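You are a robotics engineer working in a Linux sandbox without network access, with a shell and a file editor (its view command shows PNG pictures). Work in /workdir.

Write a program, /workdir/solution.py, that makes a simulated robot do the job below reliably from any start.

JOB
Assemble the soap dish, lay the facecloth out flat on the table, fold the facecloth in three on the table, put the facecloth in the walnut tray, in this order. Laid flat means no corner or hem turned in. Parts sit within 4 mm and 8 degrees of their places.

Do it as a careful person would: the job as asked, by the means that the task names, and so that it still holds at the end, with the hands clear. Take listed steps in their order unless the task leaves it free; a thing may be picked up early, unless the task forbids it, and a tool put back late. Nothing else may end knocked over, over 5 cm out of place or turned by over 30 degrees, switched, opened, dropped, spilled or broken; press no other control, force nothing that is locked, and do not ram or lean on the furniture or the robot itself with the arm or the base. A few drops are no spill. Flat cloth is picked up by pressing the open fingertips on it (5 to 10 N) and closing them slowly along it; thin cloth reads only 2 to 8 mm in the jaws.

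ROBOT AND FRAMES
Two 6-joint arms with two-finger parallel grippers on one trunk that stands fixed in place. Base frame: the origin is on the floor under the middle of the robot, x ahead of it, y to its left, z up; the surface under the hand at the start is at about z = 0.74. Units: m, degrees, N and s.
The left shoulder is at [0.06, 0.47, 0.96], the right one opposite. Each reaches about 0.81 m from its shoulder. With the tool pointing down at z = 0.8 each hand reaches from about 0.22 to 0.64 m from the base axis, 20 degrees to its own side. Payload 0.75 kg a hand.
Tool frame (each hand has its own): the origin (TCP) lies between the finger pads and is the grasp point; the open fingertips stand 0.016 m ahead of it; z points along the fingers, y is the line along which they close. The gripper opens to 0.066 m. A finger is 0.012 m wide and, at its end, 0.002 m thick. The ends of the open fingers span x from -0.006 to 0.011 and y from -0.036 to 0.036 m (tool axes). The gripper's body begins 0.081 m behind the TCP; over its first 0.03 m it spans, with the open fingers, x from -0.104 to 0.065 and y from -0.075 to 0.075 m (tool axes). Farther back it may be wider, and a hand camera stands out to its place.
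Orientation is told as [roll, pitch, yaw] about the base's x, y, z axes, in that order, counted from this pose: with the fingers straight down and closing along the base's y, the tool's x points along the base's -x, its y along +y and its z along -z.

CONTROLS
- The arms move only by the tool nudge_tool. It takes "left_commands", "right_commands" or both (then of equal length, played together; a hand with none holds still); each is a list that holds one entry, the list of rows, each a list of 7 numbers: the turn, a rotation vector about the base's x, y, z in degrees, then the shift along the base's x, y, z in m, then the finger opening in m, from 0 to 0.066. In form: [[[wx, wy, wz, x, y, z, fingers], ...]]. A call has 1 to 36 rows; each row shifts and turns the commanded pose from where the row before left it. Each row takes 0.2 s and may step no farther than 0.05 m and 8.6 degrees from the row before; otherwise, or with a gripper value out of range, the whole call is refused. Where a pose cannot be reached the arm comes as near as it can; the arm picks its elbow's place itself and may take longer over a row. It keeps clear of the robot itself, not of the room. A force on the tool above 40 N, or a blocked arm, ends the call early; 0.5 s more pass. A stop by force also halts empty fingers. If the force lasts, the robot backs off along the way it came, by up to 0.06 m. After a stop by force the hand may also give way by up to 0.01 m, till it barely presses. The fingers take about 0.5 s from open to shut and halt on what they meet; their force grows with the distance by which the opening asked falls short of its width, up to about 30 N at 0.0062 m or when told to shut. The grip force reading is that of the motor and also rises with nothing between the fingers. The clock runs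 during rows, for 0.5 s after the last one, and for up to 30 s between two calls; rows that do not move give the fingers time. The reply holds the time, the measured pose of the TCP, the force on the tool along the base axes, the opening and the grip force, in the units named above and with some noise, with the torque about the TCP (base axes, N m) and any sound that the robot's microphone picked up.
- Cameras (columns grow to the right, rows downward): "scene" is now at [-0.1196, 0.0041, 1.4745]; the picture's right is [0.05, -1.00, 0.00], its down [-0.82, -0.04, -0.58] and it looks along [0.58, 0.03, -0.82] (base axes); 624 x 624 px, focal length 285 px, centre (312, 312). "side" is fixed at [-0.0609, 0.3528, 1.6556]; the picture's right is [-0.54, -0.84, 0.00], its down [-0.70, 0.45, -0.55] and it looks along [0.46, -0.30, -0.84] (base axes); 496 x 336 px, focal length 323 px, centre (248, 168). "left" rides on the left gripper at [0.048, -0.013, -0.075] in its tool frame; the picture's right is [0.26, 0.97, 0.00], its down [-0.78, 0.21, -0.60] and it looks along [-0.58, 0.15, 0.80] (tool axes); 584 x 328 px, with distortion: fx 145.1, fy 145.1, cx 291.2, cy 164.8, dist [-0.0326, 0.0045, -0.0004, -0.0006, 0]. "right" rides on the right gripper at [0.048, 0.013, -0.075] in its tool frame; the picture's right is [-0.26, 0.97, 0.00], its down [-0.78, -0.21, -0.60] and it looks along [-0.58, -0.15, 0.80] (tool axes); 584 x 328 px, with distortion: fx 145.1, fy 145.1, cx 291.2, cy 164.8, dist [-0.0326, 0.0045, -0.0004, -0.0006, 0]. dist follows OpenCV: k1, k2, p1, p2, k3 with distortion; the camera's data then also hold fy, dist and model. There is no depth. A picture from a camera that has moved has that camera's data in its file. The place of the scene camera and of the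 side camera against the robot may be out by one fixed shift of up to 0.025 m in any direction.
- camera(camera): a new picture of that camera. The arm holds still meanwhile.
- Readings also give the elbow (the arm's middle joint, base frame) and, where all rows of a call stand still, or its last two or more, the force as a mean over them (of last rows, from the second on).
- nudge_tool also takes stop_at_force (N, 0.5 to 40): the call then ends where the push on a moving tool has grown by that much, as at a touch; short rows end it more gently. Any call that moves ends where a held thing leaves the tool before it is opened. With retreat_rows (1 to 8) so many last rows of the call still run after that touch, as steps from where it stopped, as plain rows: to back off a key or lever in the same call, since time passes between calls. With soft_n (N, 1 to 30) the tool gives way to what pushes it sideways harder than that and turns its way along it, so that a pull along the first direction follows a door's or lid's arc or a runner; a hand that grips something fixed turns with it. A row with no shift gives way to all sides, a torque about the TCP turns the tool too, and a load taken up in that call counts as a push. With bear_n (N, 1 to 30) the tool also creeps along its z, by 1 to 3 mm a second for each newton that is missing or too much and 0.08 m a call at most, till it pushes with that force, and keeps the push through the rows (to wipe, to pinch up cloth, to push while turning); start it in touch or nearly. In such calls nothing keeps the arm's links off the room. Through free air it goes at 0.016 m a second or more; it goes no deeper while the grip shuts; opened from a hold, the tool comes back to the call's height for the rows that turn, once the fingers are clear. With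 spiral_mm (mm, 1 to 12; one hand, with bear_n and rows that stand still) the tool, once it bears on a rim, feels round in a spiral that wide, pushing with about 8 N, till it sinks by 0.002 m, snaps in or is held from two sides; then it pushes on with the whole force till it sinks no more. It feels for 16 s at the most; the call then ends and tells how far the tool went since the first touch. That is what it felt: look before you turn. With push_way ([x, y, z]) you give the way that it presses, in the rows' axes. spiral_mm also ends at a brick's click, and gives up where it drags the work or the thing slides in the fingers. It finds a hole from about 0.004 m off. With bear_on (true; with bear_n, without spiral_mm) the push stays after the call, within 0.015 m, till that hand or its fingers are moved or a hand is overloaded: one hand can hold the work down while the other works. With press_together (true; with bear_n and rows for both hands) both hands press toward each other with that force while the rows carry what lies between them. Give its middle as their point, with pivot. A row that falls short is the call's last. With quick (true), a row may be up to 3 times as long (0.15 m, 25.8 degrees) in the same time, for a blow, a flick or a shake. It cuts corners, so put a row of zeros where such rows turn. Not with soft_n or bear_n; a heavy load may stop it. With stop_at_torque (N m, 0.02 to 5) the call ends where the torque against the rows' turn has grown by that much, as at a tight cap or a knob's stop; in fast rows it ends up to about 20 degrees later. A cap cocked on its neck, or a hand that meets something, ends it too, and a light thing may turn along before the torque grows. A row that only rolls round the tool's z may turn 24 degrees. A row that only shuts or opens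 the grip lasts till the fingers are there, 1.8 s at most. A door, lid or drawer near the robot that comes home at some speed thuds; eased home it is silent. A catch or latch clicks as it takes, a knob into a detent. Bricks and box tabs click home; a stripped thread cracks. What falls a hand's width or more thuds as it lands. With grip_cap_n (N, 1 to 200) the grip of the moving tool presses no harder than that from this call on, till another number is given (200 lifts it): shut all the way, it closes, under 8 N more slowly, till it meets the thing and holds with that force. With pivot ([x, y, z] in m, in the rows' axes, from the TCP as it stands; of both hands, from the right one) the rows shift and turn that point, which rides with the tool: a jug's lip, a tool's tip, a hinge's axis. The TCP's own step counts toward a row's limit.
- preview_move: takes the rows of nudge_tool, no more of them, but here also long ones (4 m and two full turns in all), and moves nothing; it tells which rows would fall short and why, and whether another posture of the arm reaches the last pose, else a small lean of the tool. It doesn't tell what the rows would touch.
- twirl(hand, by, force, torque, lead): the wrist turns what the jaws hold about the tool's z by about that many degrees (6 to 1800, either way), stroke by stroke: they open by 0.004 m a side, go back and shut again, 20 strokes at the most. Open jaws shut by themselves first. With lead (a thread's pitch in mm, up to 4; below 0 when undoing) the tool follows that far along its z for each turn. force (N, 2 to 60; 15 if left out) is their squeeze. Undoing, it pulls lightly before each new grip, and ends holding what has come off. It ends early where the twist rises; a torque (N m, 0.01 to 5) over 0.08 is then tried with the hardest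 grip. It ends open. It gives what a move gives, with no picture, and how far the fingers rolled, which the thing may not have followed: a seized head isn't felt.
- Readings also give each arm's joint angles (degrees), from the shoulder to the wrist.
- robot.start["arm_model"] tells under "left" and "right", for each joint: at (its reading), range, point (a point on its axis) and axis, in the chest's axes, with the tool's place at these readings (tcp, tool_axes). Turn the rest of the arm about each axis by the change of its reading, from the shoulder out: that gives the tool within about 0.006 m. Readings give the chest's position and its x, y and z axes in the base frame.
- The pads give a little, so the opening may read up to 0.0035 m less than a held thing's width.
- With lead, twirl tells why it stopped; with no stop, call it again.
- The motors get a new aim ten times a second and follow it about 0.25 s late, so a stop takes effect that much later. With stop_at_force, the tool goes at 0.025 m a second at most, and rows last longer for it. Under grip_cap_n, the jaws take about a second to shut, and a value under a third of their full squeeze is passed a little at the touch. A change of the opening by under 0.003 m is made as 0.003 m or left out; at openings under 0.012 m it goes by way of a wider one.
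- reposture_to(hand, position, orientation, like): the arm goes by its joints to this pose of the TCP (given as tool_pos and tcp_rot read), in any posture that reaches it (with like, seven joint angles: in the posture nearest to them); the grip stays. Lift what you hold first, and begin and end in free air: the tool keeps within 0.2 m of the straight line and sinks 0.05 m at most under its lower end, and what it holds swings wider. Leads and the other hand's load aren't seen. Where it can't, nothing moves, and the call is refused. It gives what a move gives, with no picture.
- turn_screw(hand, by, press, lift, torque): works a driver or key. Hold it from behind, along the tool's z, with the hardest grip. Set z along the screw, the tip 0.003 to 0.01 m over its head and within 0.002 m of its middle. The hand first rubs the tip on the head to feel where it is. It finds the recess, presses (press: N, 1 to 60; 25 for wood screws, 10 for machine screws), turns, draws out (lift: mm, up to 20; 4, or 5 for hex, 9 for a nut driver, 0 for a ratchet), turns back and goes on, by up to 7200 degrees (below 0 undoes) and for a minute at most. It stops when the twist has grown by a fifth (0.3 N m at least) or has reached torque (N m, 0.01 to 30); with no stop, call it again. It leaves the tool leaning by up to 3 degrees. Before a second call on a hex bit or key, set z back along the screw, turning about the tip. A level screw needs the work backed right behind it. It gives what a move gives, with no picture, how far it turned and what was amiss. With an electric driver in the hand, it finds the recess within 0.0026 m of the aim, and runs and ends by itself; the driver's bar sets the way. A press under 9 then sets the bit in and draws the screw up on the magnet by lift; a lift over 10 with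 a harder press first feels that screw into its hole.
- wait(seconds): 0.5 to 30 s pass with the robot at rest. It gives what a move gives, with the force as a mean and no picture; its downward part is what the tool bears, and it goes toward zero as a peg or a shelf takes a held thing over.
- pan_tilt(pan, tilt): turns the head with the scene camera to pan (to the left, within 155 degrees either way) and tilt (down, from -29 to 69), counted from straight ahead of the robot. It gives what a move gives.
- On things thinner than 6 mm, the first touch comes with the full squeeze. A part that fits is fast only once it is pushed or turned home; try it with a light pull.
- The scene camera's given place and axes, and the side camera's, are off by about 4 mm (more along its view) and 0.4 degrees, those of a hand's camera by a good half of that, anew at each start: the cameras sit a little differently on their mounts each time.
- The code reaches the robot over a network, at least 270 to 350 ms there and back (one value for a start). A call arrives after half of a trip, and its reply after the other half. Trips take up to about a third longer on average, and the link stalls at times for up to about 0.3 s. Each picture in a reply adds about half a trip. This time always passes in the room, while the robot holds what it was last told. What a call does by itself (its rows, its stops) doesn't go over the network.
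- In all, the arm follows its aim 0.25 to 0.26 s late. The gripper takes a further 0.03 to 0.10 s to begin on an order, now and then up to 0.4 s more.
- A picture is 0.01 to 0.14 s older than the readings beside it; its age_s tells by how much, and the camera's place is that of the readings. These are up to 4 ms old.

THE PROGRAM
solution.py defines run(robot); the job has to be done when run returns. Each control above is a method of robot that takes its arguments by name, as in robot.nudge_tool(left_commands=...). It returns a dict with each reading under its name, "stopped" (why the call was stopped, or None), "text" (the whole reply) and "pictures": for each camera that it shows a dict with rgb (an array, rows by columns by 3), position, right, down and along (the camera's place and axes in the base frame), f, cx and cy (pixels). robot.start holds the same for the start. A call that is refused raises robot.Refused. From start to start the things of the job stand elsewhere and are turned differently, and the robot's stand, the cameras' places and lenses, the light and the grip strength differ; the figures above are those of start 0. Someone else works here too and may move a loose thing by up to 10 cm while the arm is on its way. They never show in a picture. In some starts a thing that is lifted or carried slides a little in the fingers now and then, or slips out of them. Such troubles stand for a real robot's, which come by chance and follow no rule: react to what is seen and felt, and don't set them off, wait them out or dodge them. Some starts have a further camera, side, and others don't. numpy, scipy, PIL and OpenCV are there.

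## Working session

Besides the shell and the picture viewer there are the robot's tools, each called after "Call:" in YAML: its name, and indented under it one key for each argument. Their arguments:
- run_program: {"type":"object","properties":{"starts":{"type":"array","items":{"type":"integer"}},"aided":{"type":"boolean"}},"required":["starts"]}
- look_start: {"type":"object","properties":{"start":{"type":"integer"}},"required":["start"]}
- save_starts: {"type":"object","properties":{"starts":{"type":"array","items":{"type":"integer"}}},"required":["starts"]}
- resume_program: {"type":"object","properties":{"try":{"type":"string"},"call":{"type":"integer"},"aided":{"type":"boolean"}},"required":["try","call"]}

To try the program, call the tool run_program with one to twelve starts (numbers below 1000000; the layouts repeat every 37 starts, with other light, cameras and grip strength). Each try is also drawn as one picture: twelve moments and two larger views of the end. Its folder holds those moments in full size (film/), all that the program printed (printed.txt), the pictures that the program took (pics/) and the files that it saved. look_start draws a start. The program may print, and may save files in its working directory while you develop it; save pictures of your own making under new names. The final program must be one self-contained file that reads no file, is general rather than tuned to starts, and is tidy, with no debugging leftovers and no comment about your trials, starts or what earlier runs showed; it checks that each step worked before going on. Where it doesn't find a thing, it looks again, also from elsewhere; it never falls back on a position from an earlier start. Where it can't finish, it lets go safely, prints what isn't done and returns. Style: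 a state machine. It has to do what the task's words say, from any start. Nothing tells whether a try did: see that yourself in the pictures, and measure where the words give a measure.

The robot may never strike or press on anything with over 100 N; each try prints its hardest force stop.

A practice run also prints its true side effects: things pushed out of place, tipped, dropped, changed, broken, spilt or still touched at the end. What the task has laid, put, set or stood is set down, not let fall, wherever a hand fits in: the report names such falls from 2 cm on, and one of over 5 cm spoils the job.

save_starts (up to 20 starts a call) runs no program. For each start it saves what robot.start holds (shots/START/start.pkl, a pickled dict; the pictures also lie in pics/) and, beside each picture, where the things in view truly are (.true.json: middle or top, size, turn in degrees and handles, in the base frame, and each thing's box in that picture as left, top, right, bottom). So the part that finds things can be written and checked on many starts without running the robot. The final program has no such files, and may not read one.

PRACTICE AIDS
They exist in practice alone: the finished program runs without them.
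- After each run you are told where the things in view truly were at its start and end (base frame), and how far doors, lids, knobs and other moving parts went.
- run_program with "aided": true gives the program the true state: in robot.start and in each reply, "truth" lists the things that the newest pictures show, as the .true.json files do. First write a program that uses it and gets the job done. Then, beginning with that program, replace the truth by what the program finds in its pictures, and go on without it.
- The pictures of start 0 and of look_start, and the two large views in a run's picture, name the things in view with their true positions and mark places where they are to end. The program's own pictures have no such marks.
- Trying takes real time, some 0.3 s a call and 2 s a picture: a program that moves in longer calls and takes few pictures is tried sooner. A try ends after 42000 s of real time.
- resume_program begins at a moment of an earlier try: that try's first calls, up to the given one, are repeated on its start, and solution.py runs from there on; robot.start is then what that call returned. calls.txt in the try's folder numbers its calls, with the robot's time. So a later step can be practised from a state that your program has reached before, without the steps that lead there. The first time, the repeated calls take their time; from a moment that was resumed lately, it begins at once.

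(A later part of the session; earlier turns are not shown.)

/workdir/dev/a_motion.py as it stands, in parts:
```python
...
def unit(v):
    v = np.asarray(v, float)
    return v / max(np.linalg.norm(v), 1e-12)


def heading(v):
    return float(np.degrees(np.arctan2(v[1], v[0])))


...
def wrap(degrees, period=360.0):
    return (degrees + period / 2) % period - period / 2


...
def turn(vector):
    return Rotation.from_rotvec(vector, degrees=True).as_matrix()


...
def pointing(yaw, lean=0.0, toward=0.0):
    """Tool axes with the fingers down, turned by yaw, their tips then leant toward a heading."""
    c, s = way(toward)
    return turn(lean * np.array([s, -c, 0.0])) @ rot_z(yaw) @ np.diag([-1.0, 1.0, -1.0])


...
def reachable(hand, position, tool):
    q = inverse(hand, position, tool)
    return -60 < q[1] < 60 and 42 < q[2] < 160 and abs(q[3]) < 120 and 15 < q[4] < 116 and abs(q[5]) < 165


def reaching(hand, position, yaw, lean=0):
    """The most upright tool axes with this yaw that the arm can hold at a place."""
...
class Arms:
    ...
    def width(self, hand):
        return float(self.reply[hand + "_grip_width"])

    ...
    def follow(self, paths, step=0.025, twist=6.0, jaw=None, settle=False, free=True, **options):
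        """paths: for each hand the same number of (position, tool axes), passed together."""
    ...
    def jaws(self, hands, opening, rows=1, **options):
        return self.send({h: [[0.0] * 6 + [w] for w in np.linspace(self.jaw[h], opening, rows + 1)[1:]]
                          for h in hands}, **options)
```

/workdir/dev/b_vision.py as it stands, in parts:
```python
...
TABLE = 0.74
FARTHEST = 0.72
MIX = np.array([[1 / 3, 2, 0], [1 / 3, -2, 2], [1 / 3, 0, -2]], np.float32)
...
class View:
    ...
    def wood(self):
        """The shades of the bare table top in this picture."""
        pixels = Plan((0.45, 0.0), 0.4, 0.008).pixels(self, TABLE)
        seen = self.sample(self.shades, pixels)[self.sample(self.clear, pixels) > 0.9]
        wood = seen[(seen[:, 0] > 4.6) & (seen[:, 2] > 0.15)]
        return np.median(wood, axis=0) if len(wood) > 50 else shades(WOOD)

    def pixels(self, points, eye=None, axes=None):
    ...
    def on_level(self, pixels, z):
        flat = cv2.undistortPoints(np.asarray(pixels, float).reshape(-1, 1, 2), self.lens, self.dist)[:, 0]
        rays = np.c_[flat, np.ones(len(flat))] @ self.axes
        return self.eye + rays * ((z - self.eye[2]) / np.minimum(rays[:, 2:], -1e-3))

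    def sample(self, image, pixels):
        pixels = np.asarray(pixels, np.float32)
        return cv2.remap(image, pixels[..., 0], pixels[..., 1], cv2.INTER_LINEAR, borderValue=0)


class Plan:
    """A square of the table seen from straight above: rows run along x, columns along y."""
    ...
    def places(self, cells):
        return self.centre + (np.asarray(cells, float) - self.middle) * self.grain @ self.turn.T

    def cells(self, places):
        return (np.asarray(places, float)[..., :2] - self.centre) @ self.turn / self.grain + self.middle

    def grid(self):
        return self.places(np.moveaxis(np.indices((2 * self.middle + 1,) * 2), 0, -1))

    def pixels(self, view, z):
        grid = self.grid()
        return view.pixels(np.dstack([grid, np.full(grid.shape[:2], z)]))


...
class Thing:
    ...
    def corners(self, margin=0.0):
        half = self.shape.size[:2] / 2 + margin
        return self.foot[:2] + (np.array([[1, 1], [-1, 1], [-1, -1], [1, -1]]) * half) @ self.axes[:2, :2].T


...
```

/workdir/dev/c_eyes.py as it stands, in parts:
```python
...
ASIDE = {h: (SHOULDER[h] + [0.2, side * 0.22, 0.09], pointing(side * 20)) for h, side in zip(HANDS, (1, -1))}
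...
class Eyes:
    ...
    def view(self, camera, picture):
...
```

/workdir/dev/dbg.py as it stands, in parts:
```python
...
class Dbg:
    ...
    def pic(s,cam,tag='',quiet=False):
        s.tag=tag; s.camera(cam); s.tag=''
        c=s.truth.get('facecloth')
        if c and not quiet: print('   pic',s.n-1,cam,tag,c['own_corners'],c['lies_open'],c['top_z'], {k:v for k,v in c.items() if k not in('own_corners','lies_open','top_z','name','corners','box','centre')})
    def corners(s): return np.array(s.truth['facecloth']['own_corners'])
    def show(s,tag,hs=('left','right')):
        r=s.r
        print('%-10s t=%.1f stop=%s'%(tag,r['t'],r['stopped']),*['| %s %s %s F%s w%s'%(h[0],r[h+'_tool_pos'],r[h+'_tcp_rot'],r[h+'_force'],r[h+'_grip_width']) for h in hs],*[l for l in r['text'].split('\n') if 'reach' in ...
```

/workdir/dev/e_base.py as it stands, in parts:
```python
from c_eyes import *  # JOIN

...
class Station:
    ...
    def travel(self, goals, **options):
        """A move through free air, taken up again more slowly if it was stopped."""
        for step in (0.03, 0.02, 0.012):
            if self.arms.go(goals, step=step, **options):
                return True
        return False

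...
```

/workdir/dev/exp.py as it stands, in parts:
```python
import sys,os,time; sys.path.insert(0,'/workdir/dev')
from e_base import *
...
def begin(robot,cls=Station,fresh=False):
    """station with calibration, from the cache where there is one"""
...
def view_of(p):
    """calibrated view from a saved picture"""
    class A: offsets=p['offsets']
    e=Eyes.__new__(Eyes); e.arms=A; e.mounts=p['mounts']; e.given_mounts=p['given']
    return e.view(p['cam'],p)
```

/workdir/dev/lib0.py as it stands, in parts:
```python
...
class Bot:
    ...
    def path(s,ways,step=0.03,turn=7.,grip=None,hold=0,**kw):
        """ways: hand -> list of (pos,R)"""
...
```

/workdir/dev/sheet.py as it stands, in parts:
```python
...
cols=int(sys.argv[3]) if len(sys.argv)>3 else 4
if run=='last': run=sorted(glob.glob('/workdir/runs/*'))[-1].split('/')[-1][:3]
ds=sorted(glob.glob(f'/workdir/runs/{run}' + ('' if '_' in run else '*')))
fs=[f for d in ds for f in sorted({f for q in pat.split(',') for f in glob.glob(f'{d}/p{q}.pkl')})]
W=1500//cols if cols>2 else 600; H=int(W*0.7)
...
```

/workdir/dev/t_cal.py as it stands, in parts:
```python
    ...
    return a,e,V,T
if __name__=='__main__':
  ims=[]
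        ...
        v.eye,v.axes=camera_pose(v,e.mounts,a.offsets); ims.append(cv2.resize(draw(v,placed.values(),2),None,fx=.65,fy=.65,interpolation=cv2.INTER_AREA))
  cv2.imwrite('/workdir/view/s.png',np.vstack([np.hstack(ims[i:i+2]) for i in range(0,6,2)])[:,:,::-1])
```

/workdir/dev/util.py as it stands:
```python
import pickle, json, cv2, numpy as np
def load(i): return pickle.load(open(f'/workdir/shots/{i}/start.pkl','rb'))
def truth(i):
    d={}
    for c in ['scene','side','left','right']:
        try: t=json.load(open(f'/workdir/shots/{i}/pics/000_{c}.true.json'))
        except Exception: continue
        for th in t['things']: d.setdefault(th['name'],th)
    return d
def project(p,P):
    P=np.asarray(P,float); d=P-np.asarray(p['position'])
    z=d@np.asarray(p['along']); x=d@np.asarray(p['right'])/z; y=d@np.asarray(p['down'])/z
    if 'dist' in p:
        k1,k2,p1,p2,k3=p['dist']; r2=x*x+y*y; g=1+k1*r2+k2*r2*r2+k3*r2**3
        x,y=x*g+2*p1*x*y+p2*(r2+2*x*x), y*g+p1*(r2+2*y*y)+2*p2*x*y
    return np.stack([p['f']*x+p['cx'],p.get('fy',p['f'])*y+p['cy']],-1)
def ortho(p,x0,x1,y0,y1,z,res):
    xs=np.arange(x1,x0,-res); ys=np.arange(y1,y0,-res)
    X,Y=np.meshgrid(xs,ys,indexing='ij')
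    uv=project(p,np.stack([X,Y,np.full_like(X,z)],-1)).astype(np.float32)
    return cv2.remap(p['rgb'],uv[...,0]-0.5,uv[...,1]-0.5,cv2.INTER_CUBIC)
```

```bash
cd /workdir; cat > dev/t_plan.py <<'EOF'
import sys,glob; sys.path.insert(0,'/workdir/dev')
from exp import *
def planpic(p,centre=None,half=0.25,grain=0.001,z=TABLE+0.003,mark=True):
    v=view_of(p); c=p['truth'].get('facecloth')
    if centre is None: centre=np.array(c['own_corners']).mean(0)
    plan=Plan(centre,half,grain); px=plan.pixels(v,z)
    im=np.clip(cv2.remap(v.rgb,px[...,0].astype(np.float32),px[...,1].astype(np.float32),cv2.INTER_CUBIC),0,255).astype(np.uint8)
    im=np.ascontiguousarray(im[::-1,::-1]); n=len(im)-1
    if c and mark:
        for i,q in enumerate(c['own_corners']):
            w=v.on_level(v.pixels(np.array(q)),z)[0]; r,k=n-plan.cells(w)
            cv2.circle(im,(int(k),int(r)),4,(255,255,0),1); cv2.putText(im,str(i),(int(k)+5,int(r)-5),0,0.45,(255,255,0),1)
    return im
if __name__=='__main__':
    run=sys.argv[1]; pat=sys.argv[2] if len(sys.argv)>2 else '*'; cols=int(sys.argv[3]) if len(sys.argv)>3 else 4
    half=float(sys.argv[4]) if len(sys.argv)>4 else 0.25
    if run=='last': run=sorted(glob.glob('/workdir/runs/*'))[-1].split('/')[-1][:3]
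    ds=[d for r in run.split(',') for d in sorted(glob.glob(f'/workdir/runs/{r}' + ('' if '_' in r else '*')))]
    fs=[f for d in ds for f in sorted({f for q in pat.split(',') for f in glob.glob(f'{d}/p{q}.pkl')})]
    W=min(1500//cols,700); ims=[]
    for f in fs:
        p=pickle.load(open(f,'rb'))
        if 'mounts' not in p: continue
        im=planpic(p,half=half,grain=2*half/W)[:W,:W].copy()
        im=cv2.copyMakeBorder(im,0,W-im.shape[0],0,W-im.shape[1],0)
        cv2.putText(im,f.split('/')[-2].split('start')[-1]+' '+f.split('/')[-1][1:-4],(5,15),0,0.45,(255,255,0),1); ims.append(im)
    while len(ims)%cols: ims.append(np.zeros_like(ims[0]))
    cv2.imwrite('/workdir/view/s.png',np.vstack([np.hstack(ims[i:i+cols]) for i in range(0,len(ims),cols)])[:,:,::-1]); print(len(fs))
EOF
python3 dev/t_plan.py last '*heap' 2 0.18
```

```text
2
```

View /workdir/view/s.png

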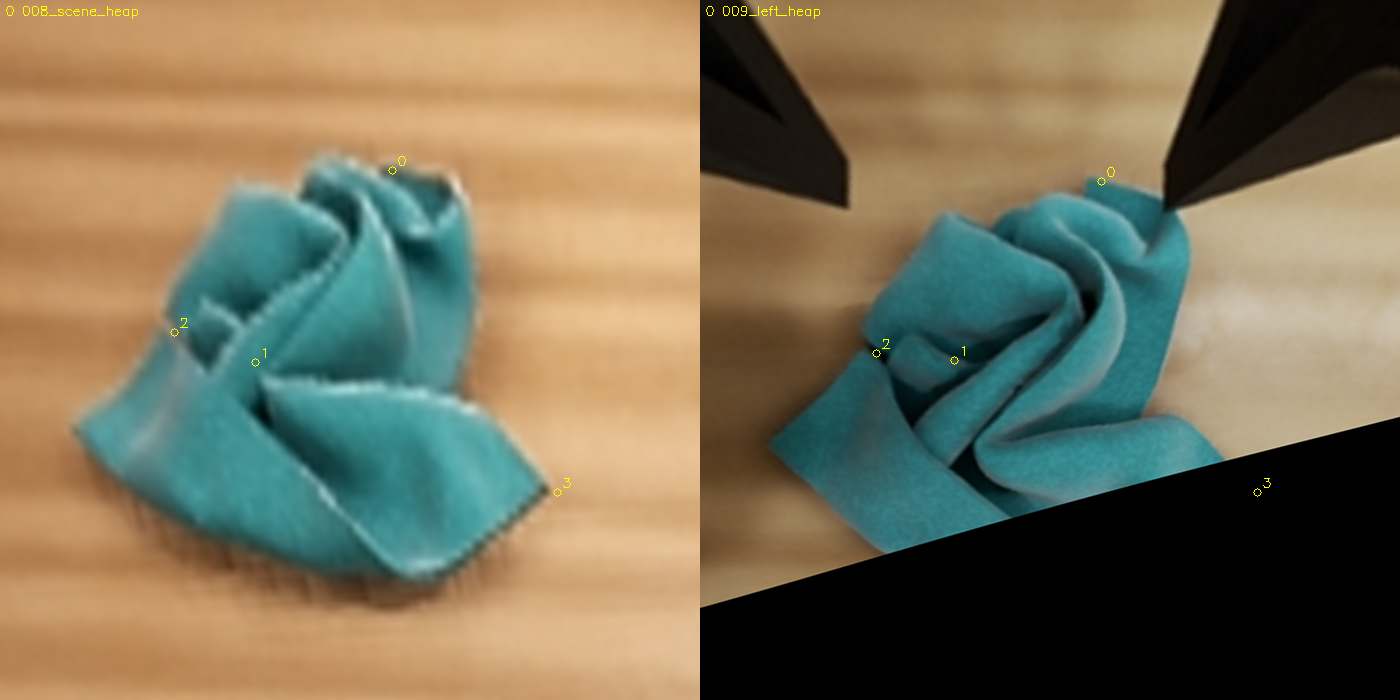

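```bash
cd /workdir; cat > dev/d_cloth.py <<'EOF'
from c_eyes import *  # JOIN

# ---------------------------------------------------------------- the cloth in a picture

SIDE = 0.30
CLOTH_TOP = TABLE + 0.003


def cross(a, b):
    return a[..., 0] * b[..., 1] - a[..., 1] * b[..., 0]


class Tip:
    """A point of the cloth's outline where it turns: its place, its angle and the heading into the cloth."""

    def __init__(self, index, place, angle, inward, blunt):
        self.index, self.place, self.angle, self.inward, self.blunt = index, place, angle, inward, blunt


class Outline:
    """The cloth's outline on a level, as points STEP apart that run round it against the clock."""
    STEP = 0.002

    def __init__(self, view, z=CLOTH_TOP):
        self.plan = Plan((0.42, -0.02), 0.62, 0.001)
        pixels = self.plan.pixels(view, z)
        light = view.rgb / np.exp(view.wood() @ np.linalg.inv(MIX))
        green = view.sample(light[..., 1] - light[..., 0], pixels) / np.maximum(view.sample(light[..., 1], pixels), 0.12)
        self.mask = self.largest((green > 0.33) & (self.plan.grid()[..., 0] < FARTHEST))
        self.area = self.mask.sum() * self.plan.grain ** 2
        self.points = self.trace() if self.area > 0.003 else None

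    @staticmethod
    def largest(mask):
        labels, count = ndimage.label(cv2.morphologyEx(mask.astype(np.uint8), cv2.MORPH_CLOSE, np.ones((5, 5), np.uint8)))
        if not count:
            return mask
        return ndimage.binary_fill_holes(labels == 1 + np.argmax(np.bincount(labels.ravel())[1:]))

    def trace(self):
        cells = max(cv2.findContours(self.mask.astype(np.uint8), cv2.RETR_EXTERNAL, cv2.CHAIN_APPROX_NONE)[0], key=len)
        points = ndimage.gaussian_filter1d(self.plan.places(cells[:, 0, ::-1]), 1.5, axis=0, mode="wrap")
        if cross(points, np.roll(points, -1, 0)).sum() < 0:
            points = points[::-1]
        points = np.vstack([points, points[:1]])
        run = np.r_[0, np.cumsum(np.linalg.norm(np.diff(points, axis=0), axis=1))]
        return np.stack([np.interp(np.arange(0, run[-1], self.STEP), run, p) for p in points.T], 1)

    def stretch(self, first, last):
        return self.points[np.arange(first, last + 1) % len(self.points)]

    def tips(self):
        ahead, back = (np.roll(self.points, k, 0) - self.points for k in (-12, 12))
        angles = np.degrees(np.arctan2(cross(ahead, back), (ahead * back).sum(1))) % 360
        tips = []
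        for i in np.flatnonzero((angles == ndimage.minimum_filter1d(angles, 21, mode="wrap")) & (angles < 150)):
            lines = []
            for side in (self.stretch(i + 3, i + 17), self.stretch(i - 17, i - 3)):
                along = np.linalg.svd(side - side.mean(0))[2][0]
                lines.append((side.mean(0), along * np.sign(along @ (side.mean(0) - self.points[i]))))
            (p, u), (q, v) = lines
            angle = np.degrees(np.arctan2(cross(u, v), u @ v)) % 360
            meet = p + u * cross(q - p, v) / max(cross(u, v), 0.1)
            blunt = np.linalg.norm(self.stretch(i - 5, i + 5) - meet, axis=1).min()
            place = meet if blunt < 0.006 else self.points[i]
            tips.append(Tip(i, place, angle, heading(u) + angle / 2, blunt))
        return tips
EOF
cat > dev/t_out.py <<'EOF'
import sys,glob; sys.path.insert(0,'/workdir/dev')
from exp import *
from d_cloth import *
from t_plan import planpic
def outpic(p,W,half=0.25,extra=None):
    v=view_of(p); o=Outline(v)
    centre=o.points.mean(0) if o.points is not None else (0.4,0)
    im=planpic(p,centre,half,2*half/W); plan=Plan(centre,half,2*half/W); n=len(im)-1
    px=lambda q:tuple(int(round(x)) for x in (n-plan.cells(q))[::-1])
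    if o.points is not None:
        for q in o.points[::2]: cv2.circle(im,px(q),0,(255,0,0),-1)
        for t in o.tips():
            cv2.line(im,px(t.place),px(t.place+0.02*way(t.inward)),(255,255,255),1)
            cv2.putText(im,'%d/%d'%(t.angle,t.blunt*1000),px(t.place-0.015*way(t.inward)+[0,0.015]),0,0.35,(0,0,160),1)
        cv2.putText(im,'a%.2f'%(o.area/0.09),(5,30),0,0.45,(255,255,0),1)
        if extra: extra(im,o,px,p)
    im=im[:W,:W].copy(); return cv2.copyMakeBorder(im,0,W-im.shape[0],0,W-im.shape[1],0)
def files(run,pat):
    if run=='last': run=sorted(glob.glob('/workdir/runs/*'))[-1].split('/')[-1][:3]
    ds=[d for r in run.split(',') for d in sorted(glob.glob(f'/workdir/runs/{r}' + ('' if '_' in r else '*')))]
    return [f for d in ds for f in sorted({f for q in pat.split(',') for f in glob.glob(f'{d}/p{q}.pkl')})]
def main(extra=None):
    pat=sys.argv[2] if len(sys.argv)>2 else '*scene_?*'; cols=int(sys.argv[3]) if len(sys.argv)>3 else 4
    half=float(sys.argv[4]) if len(sys.argv)>4 else 0.25
    W=min(1500//cols,600); ims=[]
    for f in files(sys.argv[1],pat):
        p=pickle.load(open(f,'rb'))
        if 'mounts' not in p: continue
        im=outpic(p,W,half,extra)
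        cv2.putText(im,f.split('/')[-2].split('start')[-1]+' '+f.split('/')[-1][1:-4],(5,15),0,0.45,(255,255,0),1); ims.append(im)
    while len(ims)%cols: ims.append(np.zeros_like(ims[0]))
    cv2.imwrite('/workdir/view/s.png',np.vstack([np.hstack(ims[i:i+cols]) for i in range(0,len(ims),cols)])[:,:,::-1]); print(len(ims))
if __name__=='__main__': main()
EOF
sed -i 's/^from c_eyes import \*  # JOIN/from d_cloth import *  # JOIN/' dev/e_base.py
cat > dev/f_handle.py <<'EOF'
from e_base import *  # JOIN

PAD = np.array([0.0044, 0.0, FINGERTIP])    # the middle between the fingertips, in the tool's axes
PINCH_OPENING = 0.04


def pinch_pose(hand, spot, closing, z=CLOTH_TOP, prefer=0.0):
    """The pose with the fingertips on a spot, closing level along a heading, leant no more than need be."""
    yaw = prefer + wrap(closing - 90 - prefer, 180)
    outward = heading(at(spot, z) - SHOULDER[hand])
    toward = outward + wrap(yaw - outward, 180)
    for lean in range(0, 52, 2):
        for sign in (1, -1):
            tool = pointing(yaw, sign * lean, toward)
            position = at(spot, z) - tool @ PAD
            if reachable(hand, position, tool):
                return position, tool
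    return None


def lean_of(tool):
    return float(np.degrees(np.arccos(np.clip(-tool[2, 2], -1, 1))))


def yaw_of(tool):
    """The yaw that the tool would have if it were set upright by the shortest way."""
    axis = np.cross(tool[:, 2], -UP)
    return heading(-(turn(lean_of(tool) * unit(axis)) @ tool)[:, 0])


def tips_at(hand, place, yaw, lean=0):
    tool = reaching(hand, place + FINGERTIP * UP, yaw, lean)
    return place - tool @ PAD, tool


class Handler(Station):
    def gap(self):
        """The y of the middle of the room between the two trays."""
        return (self.things["grey tray"].corners()[:, 1].min() + self.things["walnut tray"].corners()[:, 1].max()) / 2

    def tips(self, hand):
        position, tool = self.arms.pose(hand)
        return position + tool @ PAD

    def pinch(self, poses, force=7.0, opening=PINCH_OPENING, hover=0.008):
        self.travel({h: (p + 0.07 * UP, tool) for h, (p, tool) in poses.items()}, jaw=opening)
        self.arms.go({h: (p + hover * UP, tool) for h, (p, tool) in poses.items()}, step=0.015)
        self.arms.jaws(poses, opening, 5, bear_n=force)
        self.arms.jaws(poses, 0.0, 10, bear_n=force)
        return all(self.holds(h) for h in poses)

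    def holds(self, hand):
        return self.arms.width(hand) > 0.0015

    def carry(self, paths, **options):
        """paths: for each hand a list of (place of the fingertips, yaw)."""
        return self.arms.follow({h: [tips_at(h, *stop) for stop in path] for h, path in paths.items()}, **options)

    def let_go(self, hands, opening=0.03):
        self.arms.jaws(hands, opening, 3)
        self.arms.go({h: (self.arms.position(h) + 0.08 * UP, self.arms.tool(h)) for h in hands}, step=0.015)
EOF
cat > solution.py <<'EOF'
import sys; sys.path.insert(0,'/workdir/dev')
from exp import *
from f_handle import *
def run(robot):
    d,s=begin(robot,Handler); a=s.arms
    def look(tag):
        s.travel(ASIDE); d.pic('scene',tag); return Outline(view_of(pickle.load(open('p%03d_scene_%s.pkl'%(d.n-1,tag),'rb'))))
    o=look('heap'); c=s.gap(); print('gap',c)
    A=min(o.tips(),key=lambda t:np.linalg.norm(t.place-d.corners()[3][:2])); print(A.place,A.angle,A.inward,A.blunt)
    pose=pinch_pose('left',A.place+0.02*way(A.inward),A.inward)
    print(s.pinch({'left':pose})); d.show('pinched',['left'])
    yaw=yaw_of(a.tool('left')); p=s.tips('left')
    s.carry({'left':[(at(p+[0.03,0,0],1.19),yaw)]}); d.show('up',['left'])
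    # lay toward the robot, in the gap
    y=max(c,-0.08)
    s.carry({'left':[(at((0.6,y+0.05),1.19),yaw),(at((0.5,y+0.03),1.02),yaw),(at((0.32,y),0.80),yaw),(at((0.235,y),0.752),yaw)]}); d.show('laid',['left'])
    d.pic('scene','held')
    s.let_go(['left']); o=look('laid')
EOF
python3 dev/t_out.py last '*scene_heap' 2 0.18
```

```text
2
```

Call:
run_program:
  starts: [0]
  aided: true

```text
start 0: the program ran to its end; ended at 54 s after 13 calls; force stops 0; side effects: none; picture: runs/014_start0/film.png
truly, at the start (base frame, m): china soap dish middle [0.283, 0.198, 0.755], turned -1.0 degrees; bamboo soap rack middle [0.284, 0.298, 0.756], turned -1.0 degrees; pink rose soap middle [0.285, 0.386, 0.758], turned -1.0 degrees; facecloth middle [0.536, 0.316, 0.757], its own corners [[0.64, 0.279, 0.753], [0.553, 0.354, 0.742], [0.555, 0.388, 0.756], [0.485, 0.198, 0.743]], 35% lying open; table top [0.588, -0.128, 0.74], turned 90.0 degrees; walnut tray top [0.416, -0.32, 0.746], turned 74.0 degrees; grey soap tray middle [0.284, 0.286, 0.746], turned -91.0 degrees; walnut tray middle [0.416, -0.32, 0.753], turned -106.0 degrees
truly, at the end (base frame, m): china soap dish middle [0.283, 0.198, 0.755], turned -1.0 degrees; bamboo soap rack middle [0.284, 0.298, 0.756], turned -1.0 degrees; pink rose soap middle [0.285, 0.386, 0.758], turned -1.0 degrees; facecloth middle [0.385, 0.012, 0.753], its own corners [[0.44, -0.066, 0.753], [0.552, 0.052, 0.748], [0.315, 0.008, 0.743], [0.202, -0.036, 0.744]], 41% lying open; table top [0.588, -0.128, 0.74], turned 90.0 degrees; walnut tray top [0.416, -0.32, 0.746], turned 74.0 degrees
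   pic 0 scene heap [[0.64, 0.279, 0.753], [0.553, 0.354, 0.742], [0.555, 0.388, 0.756], [0.485, 0.198, 0.743]] 0.35 0.79 {}
gap -0.019246621363771546
[0.487 0.204] 90.11926648262492 84.8285755132565 0.003975642972028225
True
pinched    t=17.3 stop=None | l [0.4905, 0.2202, 0.7593] [0.4, -0.7, -9.2] F[-2.9, 2.7, 10.7] w0.0046
up         t=21.9 stop=None | l [0.5252, 0.2144, 1.2158] [-12.8, -31.8, -5.1] F[-16.9, 8.9, -16.8] w0.0043
laid       t=29.1 stop=None | l [0.2311, -0.0131, 0.7658] [0.9, -1.1, -9.1] F[7.0, -17.1, -3.1] w0.0043
   pic 1 scene held [[0.44, -0.066, 0.753], [0.552, 0.052, 0.748], [0.314, 0.008, 0.743], [0.231, -0.021, 0.743]] 0.39 0.787 {}
   pic 2 scene laid [[0.44, -0.066, 0.753], [0.552, 0.052, 0.748], [0.315, 0.008, 0.743], [0.202, -0.036, 0.744]] 0.41 0.786 {}
```

```bash
cd /workdir; python3 dev/t_out.py last '*scene_?*' 3 0.22
```

```text
3
```

View /workdir/view/s.png

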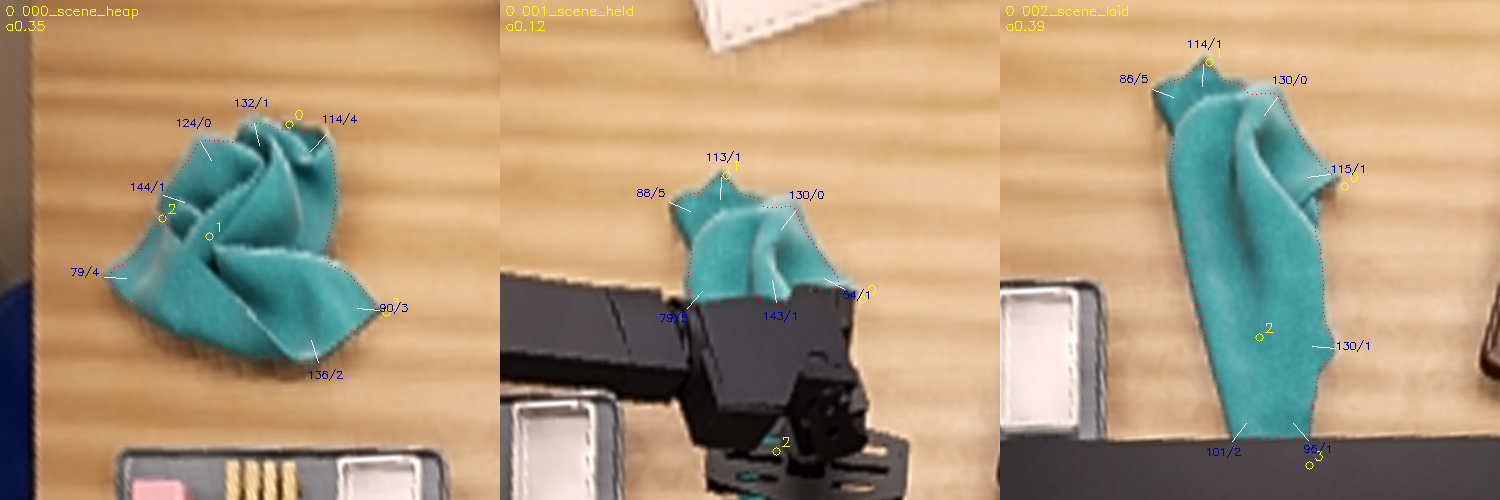

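View /workdir/runs/014_start0/film.png

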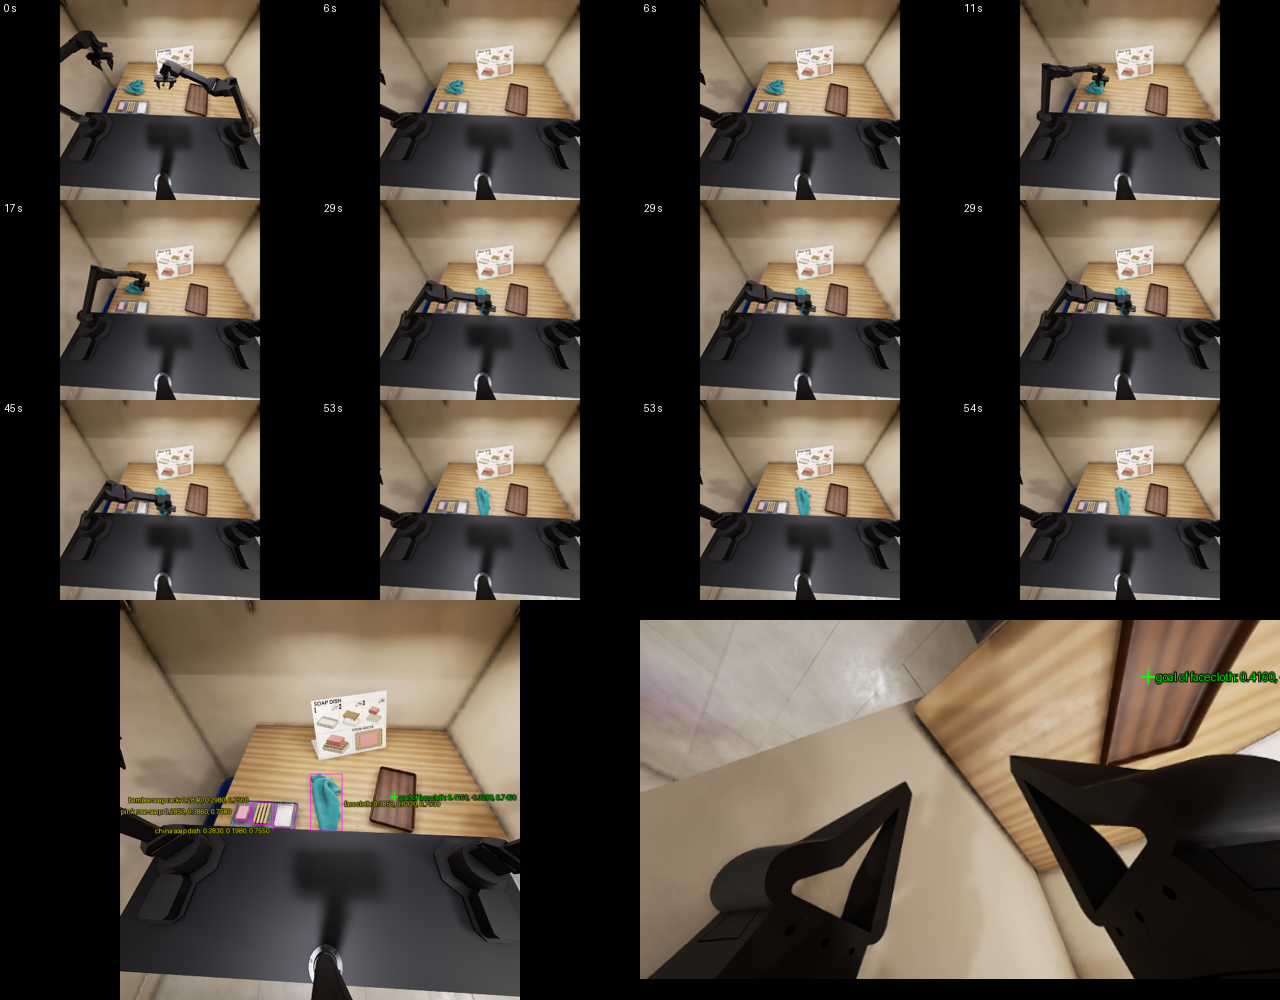

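```bash
cd /workdir; cat runs/014_start0/calls.txt | cut -c1-150; python3 - <<'EOF'
import re
s=open('dev/d_cloth.py').read()
a=s.index('    def __init__(self, view, z=CLOTH_TOP):'); b=s.index('    def stretch(')
s=s[:a]+'''    def __init__(self, points):
        if cross(points, np.roll(points, -1, 0)).sum() < 0:
            points = points[::-1]
        points = np.vstack([points, points[:1]])
        run = np.r_[0, np.cumsum(np.linalg.norm(np.diff(points, axis=0), axis=1))]
        self.points = np.stack([np.interp(np.arange(0, run[-1], self.STEP), run, p) for p in points.T], 1)
        self.area = cross(self.points, np.roll(self.points, -1, 0)).sum() / 2

'''+s[b:]
s+='''

def greenness(view):
    """Near 0 on the table and under 0.2 on grey or white, but about 0.6 on the cloth."""
    light = cv2.GaussianBlur(view.rgb, (0, 0), 0.5) / np.exp(view.wood() @ np.linalg.inv(MIX)).astype(np.float32)
    return (light[..., 1] - light[..., 0]) / np.maximum(light[..., 1], 0.2)


def find_cloth(view, z=CLOTH_TOP):
    """The Outline of the largest patch of the cloth's colour on the table, or None."""
    green = greenness(view)
    x, y, _ = view.on_level(np.indices(green.shape)[::-1].reshape(2, -1).T, z).T.reshape(3, *green.shape)
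    labels, count = ndimage.label((green > 0.38) & (x > 0.1) & (x < FARTHEST + 0.1) & (np.abs(y) < 0.8))
    sizes = np.bincount(labels.ravel())[1:]
    if not count or sizes.max() < 200:
        return None
    near = cv2.dilate(np.uint8(labels == 1 + np.argmax(sizes)), np.ones((7, 7), np.uint8))
    fine = cv2.resize(green * near, None, fx=4, fy=4, interpolation=cv2.INTER_CUBIC) > 0.25
    cells = max(cv2.findContours(np.uint8(fine), cv2.RETR_EXTERNAL, cv2.CHAIN_APPROX_NONE)[0], key=len)[:, 0]
    pixels = ndimage.gaussian_filter1d((cells + 0.5) / 4 - 0.5, 2.0, axis=0, mode="wrap")
    return Outline(view.on_level(pixels, z)[:, :2])
'''
open('dev/d_cloth.py','w').write(s)
s=open('dev/t_out.py').read()
s=s.replace('o=Outline(v)','o=find_cloth(v)').replace('o.points is not None','o is not None')
open('dev/t_out.py','w').write(s)
EOF
time python3 dev/t_out.py last '*scene_heap,*laid' 2 0.2
```

```text
1 5.5 s nudge_tool
2 5.8 s camera
3 10.9 s nudge_tool
4 12.5 s nudge_tool
5 14.3 s nudge_tool
6 17.3 s nudge_tool
7 21.9 s nudge_tool
8 29.1 s nudge_tool
9 29.4 s camera
10 45.4 s nudge_tool
11 47.4 s nudge_tool
12 53.2 s nudge_tool
13 53.5 s camera
2
real	0m0.809s
user	0m1.013s
sys	0m0.118s
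```

View /workdir/view/s.png

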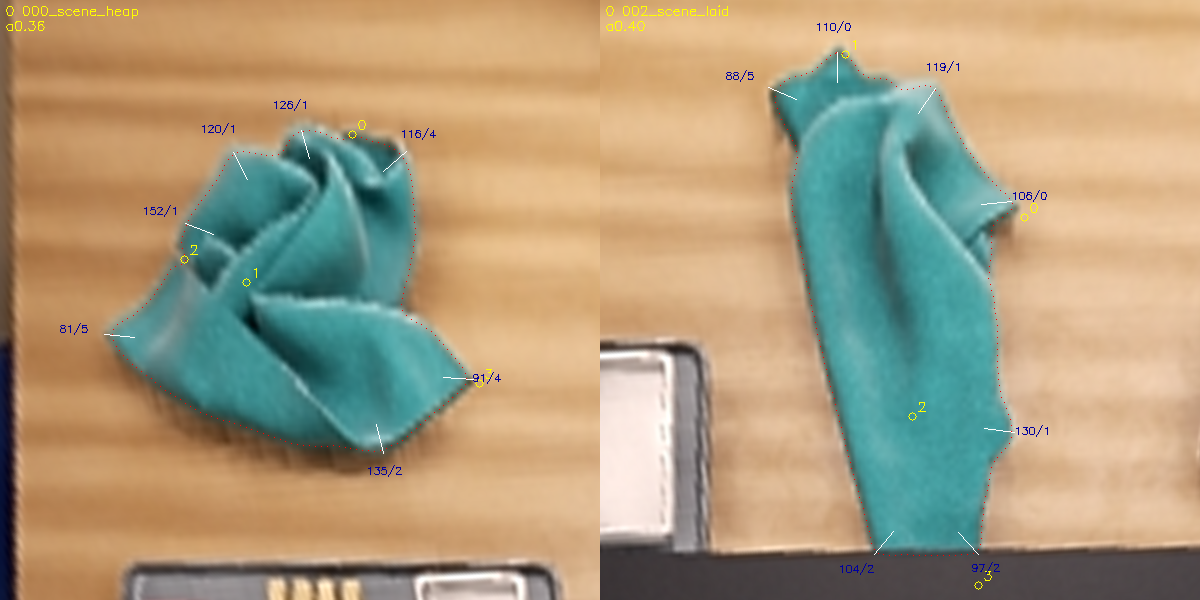

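```bash
cd /workdir; cat >> dev/exp.py <<'EOF'
def looker(d,s):
    def look(tag,aside=True):
        if aside: s.travel(ASIDE)
        d.tag=tag; v=s.eyes.look('scene'); d.tag=''
        c=d.truth.get('facecloth')
        if c: print('   pic',d.n-1,tag,c['own_corners'],c['lies_open'],c['top_z'],{k:v for k,v in c.items() if k not in('own_corners','lies_open','top_z','name','corners','box','centre')})
        return find_cloth(v)
    return look
EOF
cat > solution.py <<'EOF'
import sys; sys.path.insert(0,'/workdir/dev')
from exp import *
from f_handle import *
def run(robot):
    d,s=begin(robot,Handler); a=s.arms; look=looker(d,s)
    o=look('heap'); c=s.gap(); print('gap',c)
    near=lambda o,k:min(o.tips(),key=lambda t:np.linalg.norm(t.place-d.corners()[k][:2]))
    A=near(o,3)
    s.pinch({'left':pinch_pose('left',A.place+0.02*way(A.inward),A.inward)}); d.show('pinched',['left'])
    yaw=yaw_of(a.tool('left')); p=s.tips('left')
    s.carry({'left':[(at(p,0.77),yaw),(at((0.48,0.05),0.77),yaw),(at((0.40,-0.09),0.76),yaw),(at((0.39,-0.10),0.748),yaw)]}); d.show('dragged',['left'])
    s.let_go(['left']); d.show('free',['left']); o=look('dragged')
    A=near(o,3); P=min([t for t in o.tips() if np.linalg.norm(t.place-A.place)>0.15],key=lambda t:t.angle)
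    print(A.place,P.place,P.angle)
    s.pinch({h:pinch_pose(h,t.place+0.02*way(t.inward),t.inward) for h,t in (('right',A),('left',P))}); d.show('pinched')
    p={h:s.tips(h) for h in HANDS}; yaw={h:yaw_of(a.tool(h)) for h in HANDS}
    span=np.linalg.norm(p['left']-p['right']); spin=90-heading(p['left']-p['right'])
    sg={'left':1,'right':-1}
    s.carry({h:[(at(p[h],0.95),yaw[h]),(at((0.45,c+sg[h]*span/2),1.13),yaw[h]+spin)] for h in HANDS}); d.show('up'); d.pic('scene','up')
    for i in range(14):
        span=s.tips('left')[1]-s.tips('right')[1]
        s.carry({h:[(at((0.45,c+sg[h]*(span+0.02)/2),1.13),yaw[h]+spin)] for h in HANDS},free=False)
        new=s.tips('left')[1]-s.tips('right')[1]; print('span %.3f gain %.4f'%(new,new-span),a.reply['left_force'],a.reply['right_force'],a.width('left'),a.width('right'),a.reply['stopped'])
        if new-span<0.008 or not all(map(s.holds,HANDS)): break
    d.pic('scene','taut')
    w=min(new-0.01,0.33)/2
    s.carry({h:[(at((x,c+sg[h]*w),z),yaw[h]+spin) for x,z in ((0.6,1.1),(0.30,0.79),(0.27,0.75))] for h in HANDS}); d.show('laid')
    s.let_go(HANDS); d.show('free'); o=look('laid')
EOF
```

```text
(no output)
```

Call:
run_program:
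  starts: [0]
  aided: true

```text
start 0: the program ran to its end; ended at 82 s after 29 calls; force stops 1, the hardest at 56 N; side effects: none; picture: runs/015_start0/film.png
truly, at the start (base frame, m): china soap dish middle [0.283, 0.198, 0.755], turned -1.0 degrees; bamboo soap rack middle [0.284, 0.298, 0.756], turned -1.0 degrees; pink rose soap middle [0.285, 0.386, 0.758], turned -1.0 degrees; facecloth middle [0.536, 0.316, 0.757], its own corners [[0.64, 0.279, 0.753], [0.553, 0.354, 0.742], [0.555, 0.388, 0.756], [0.485, 0.198, 0.743]], 35% lying open; table top [0.588, -0.128, 0.74], turned 90.0 degrees; walnut tray top [0.416, -0.32, 0.746], turned 74.0 degrees; grey soap tray middle [0.284, 0.286, 0.746], turned -91.0 degrees; walnut tray middle [0.416, -0.32, 0.753], turned -106.0 degrees
truly, at the end (base frame, m): china soap dish middle [0.284, 0.202, 0.755], turned 0.0 degrees; bamboo soap rack middle [0.284, 0.298, 0.756], turned -1.0 degrees; pink rose soap middle [0.285, 0.386, 0.758], turned -1.0 degrees; facecloth middle [0.325, -0.018, 0.75], its own corners [[0.415, 0.049, 0.748], [0.327, 0.181, 0.781], [0.405, -0.089, 0.744], [0.262, -0.213, 0.768]], 52% lying open; table top [0.588, -0.128, 0.74], turned 90.0 degrees; walnut tray top [0.416, -0.32, 0.746], turned 74.0 degrees
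   pic 0 heap [[0.64, 0.279, 0.753], [0.553, 0.354, 0.742], [0.555, 0.388, 0.756], [0.485, 0.198, 0.743]] 0.35 0.79 {}
gap -0.019246621363771546
pinched    t=17.5 stop=None | l [0.4918, 0.2189, 0.759] [0.6, -0.9, -8.5] F[8.6, -4.0, 12.9] w0.004
dragged    t=22.1 stop=None | l [0.3963, -0.1019, 0.7774] [-22.9, -19.3, -4.4] F[4.1, -5.5, 3.0] w0.004
free       t=26.2 stop=None | l [0.3966, -0.1052, 0.854] [-22.9, -19.2, -4.2] F[-1.6, 2.7, -6.7] w0.03
   pic 1 dragged [[0.657, 0.042, 0.743], [0.553, 0.245, 0.743], [0.398, 0.125, 0.751], [0.389, -0.142, 0.743]] 0.82 0.77 {}
[ 0.396 -0.138] [0.609 0.19 ] 71.74334055229487
pinched    t=49.9 stop=None | l [0.5926, 0.1703, 0.7606] [3.5, -22.3, -94.3] F[-10.3, 4.5, 10.6] w0.0026 | r [0.4035, -0.1311, 0.7596] [-1.5, 1.4, -25.4] F[1.5, 1.4, 11.1] w0.0043
up         t=54.8 stop=None | l [0.4553, 0.1474, 1.1772] [9.9, -16.5, -62.5] F[-10.3, 10.0, -11.3] w0.0026 | r [0.4576, -0.1969, 1.1598] [6.7, -6.9, 8.7] F[-13.3, -6.9, -10.0] w0.004
   pic 2 scene up [[0.524, 0.066, 1.017], [0.465, 0.192, 1.108], [0.405, -0.076, 0.933], [0.455, -0.19, 1.142]] 0.3 1.171 {}
span 0.353 gain 0.0165 [16.8, -15.3, 12.7] [11.5, 6.6, 4.8] 0.0026 0.004 None
span 0.373 gain 0.0194 [4.9, -4.1, 0.3] [16.4, 12.2, 11.4] 0.0026 0.004 None
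span 0.389 gain 0.0167 [-14.4, 9.6, -13.5] [13.1, 10.5, 7.0] 0.0026 0.004 None
span 0.402 gain 0.0122 [4.5, -7.8, 5.3] [-0.7, 3.9, -4.5] 0.0026 0.004 None
span 0.410 gain 0.0081 [-17.2, 6.5, -14.4] [-7.7, 1.4, -10.7] 0.0026 0.004 None
span 0.413 gain 0.0031 [16.0, -19.0, 12.6] [-17.1, -3.3, -13.3] 0.0026 0.004 None
   pic 3 scene taut [[0.474, 0.029, 1.016], [0.441, 0.196, 1.051], [0.411, -0.075, 0.951], [0.44, -0.232, 1.122]] 0.26 1.138 {}
laid       t=68.7 stop=stopped in row 27 (right hand): the force on the tool passed its limit at 56 N (the readings are from after the stop); the commanded pose is now the measured one | l [0.2693, 0.1502, 0.7738] [1.0, 0.7, -60.1] F[-3.8, 4.0, -2.2] w0.0026 | r [0.2826, -0.1986, 0.7877] [-0.9, 1.2, 7.4] F[-1.9, -0.2, 2.4] w0.004
free       t=76.9 stop=None | l [0.2726, 0.1455, 0.8551] [1.1, 0.7, -59.9] F[-1.1, 0.8, -8.0] w0.03 | r [0.2841, -0.1973, 0.8665] [-1.0, 1.6, 7.8] F[-0.7, 1.1, -8.3] w0.0304
   pic 4 laid [[0.415, 0.049, 0.748], [0.327, 0.181, 0.781], [0.405, -0.089, 0.744], [0.262, -0.213, 0.768]] 0.52 0.781 {}
```

```bash
cd /workdir; python3 dev/t_out.py last '*scene_?*' 3 0.28; cat runs/015_start0/calls.txt | tr '\n' ';'
```

```text
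6
1 5.5 s nudge_tool;2 5.8 s camera;3 10.7 s nudge_tool;4 12.3 s nudge_tool;5 14.1 s nudge_tool;6 17.5 s nudge_tool;7 22.1 s nudge_tool;8 24.1 s nudge_tool;9 26.2 s nudge_tool;10 32.6 s nudge_tool;11 32.9 s camera;12 38.5 s nudge_tool;13 40.2 s nudge_tool;14 42.0 s nudge_tool;15 49.9 s nudge_tool;16 54.8 s nudge_tool;17 55.1 s camera;18 56.5 s nudge_tool;19 57.5 s nudge_tool;20 58.5 s nudge_tool;21 59.8 s nudge_tool;22 60.8 s nudge_tool;23 61.8 s nudge_tool;24 62.1 s camera;25 68.7 s nudge_tool;26 74.9 s nudge_tool;27 76.9 s nudge_tool;28 81.7 s nudge_tool;29 82.0 s camera;
```

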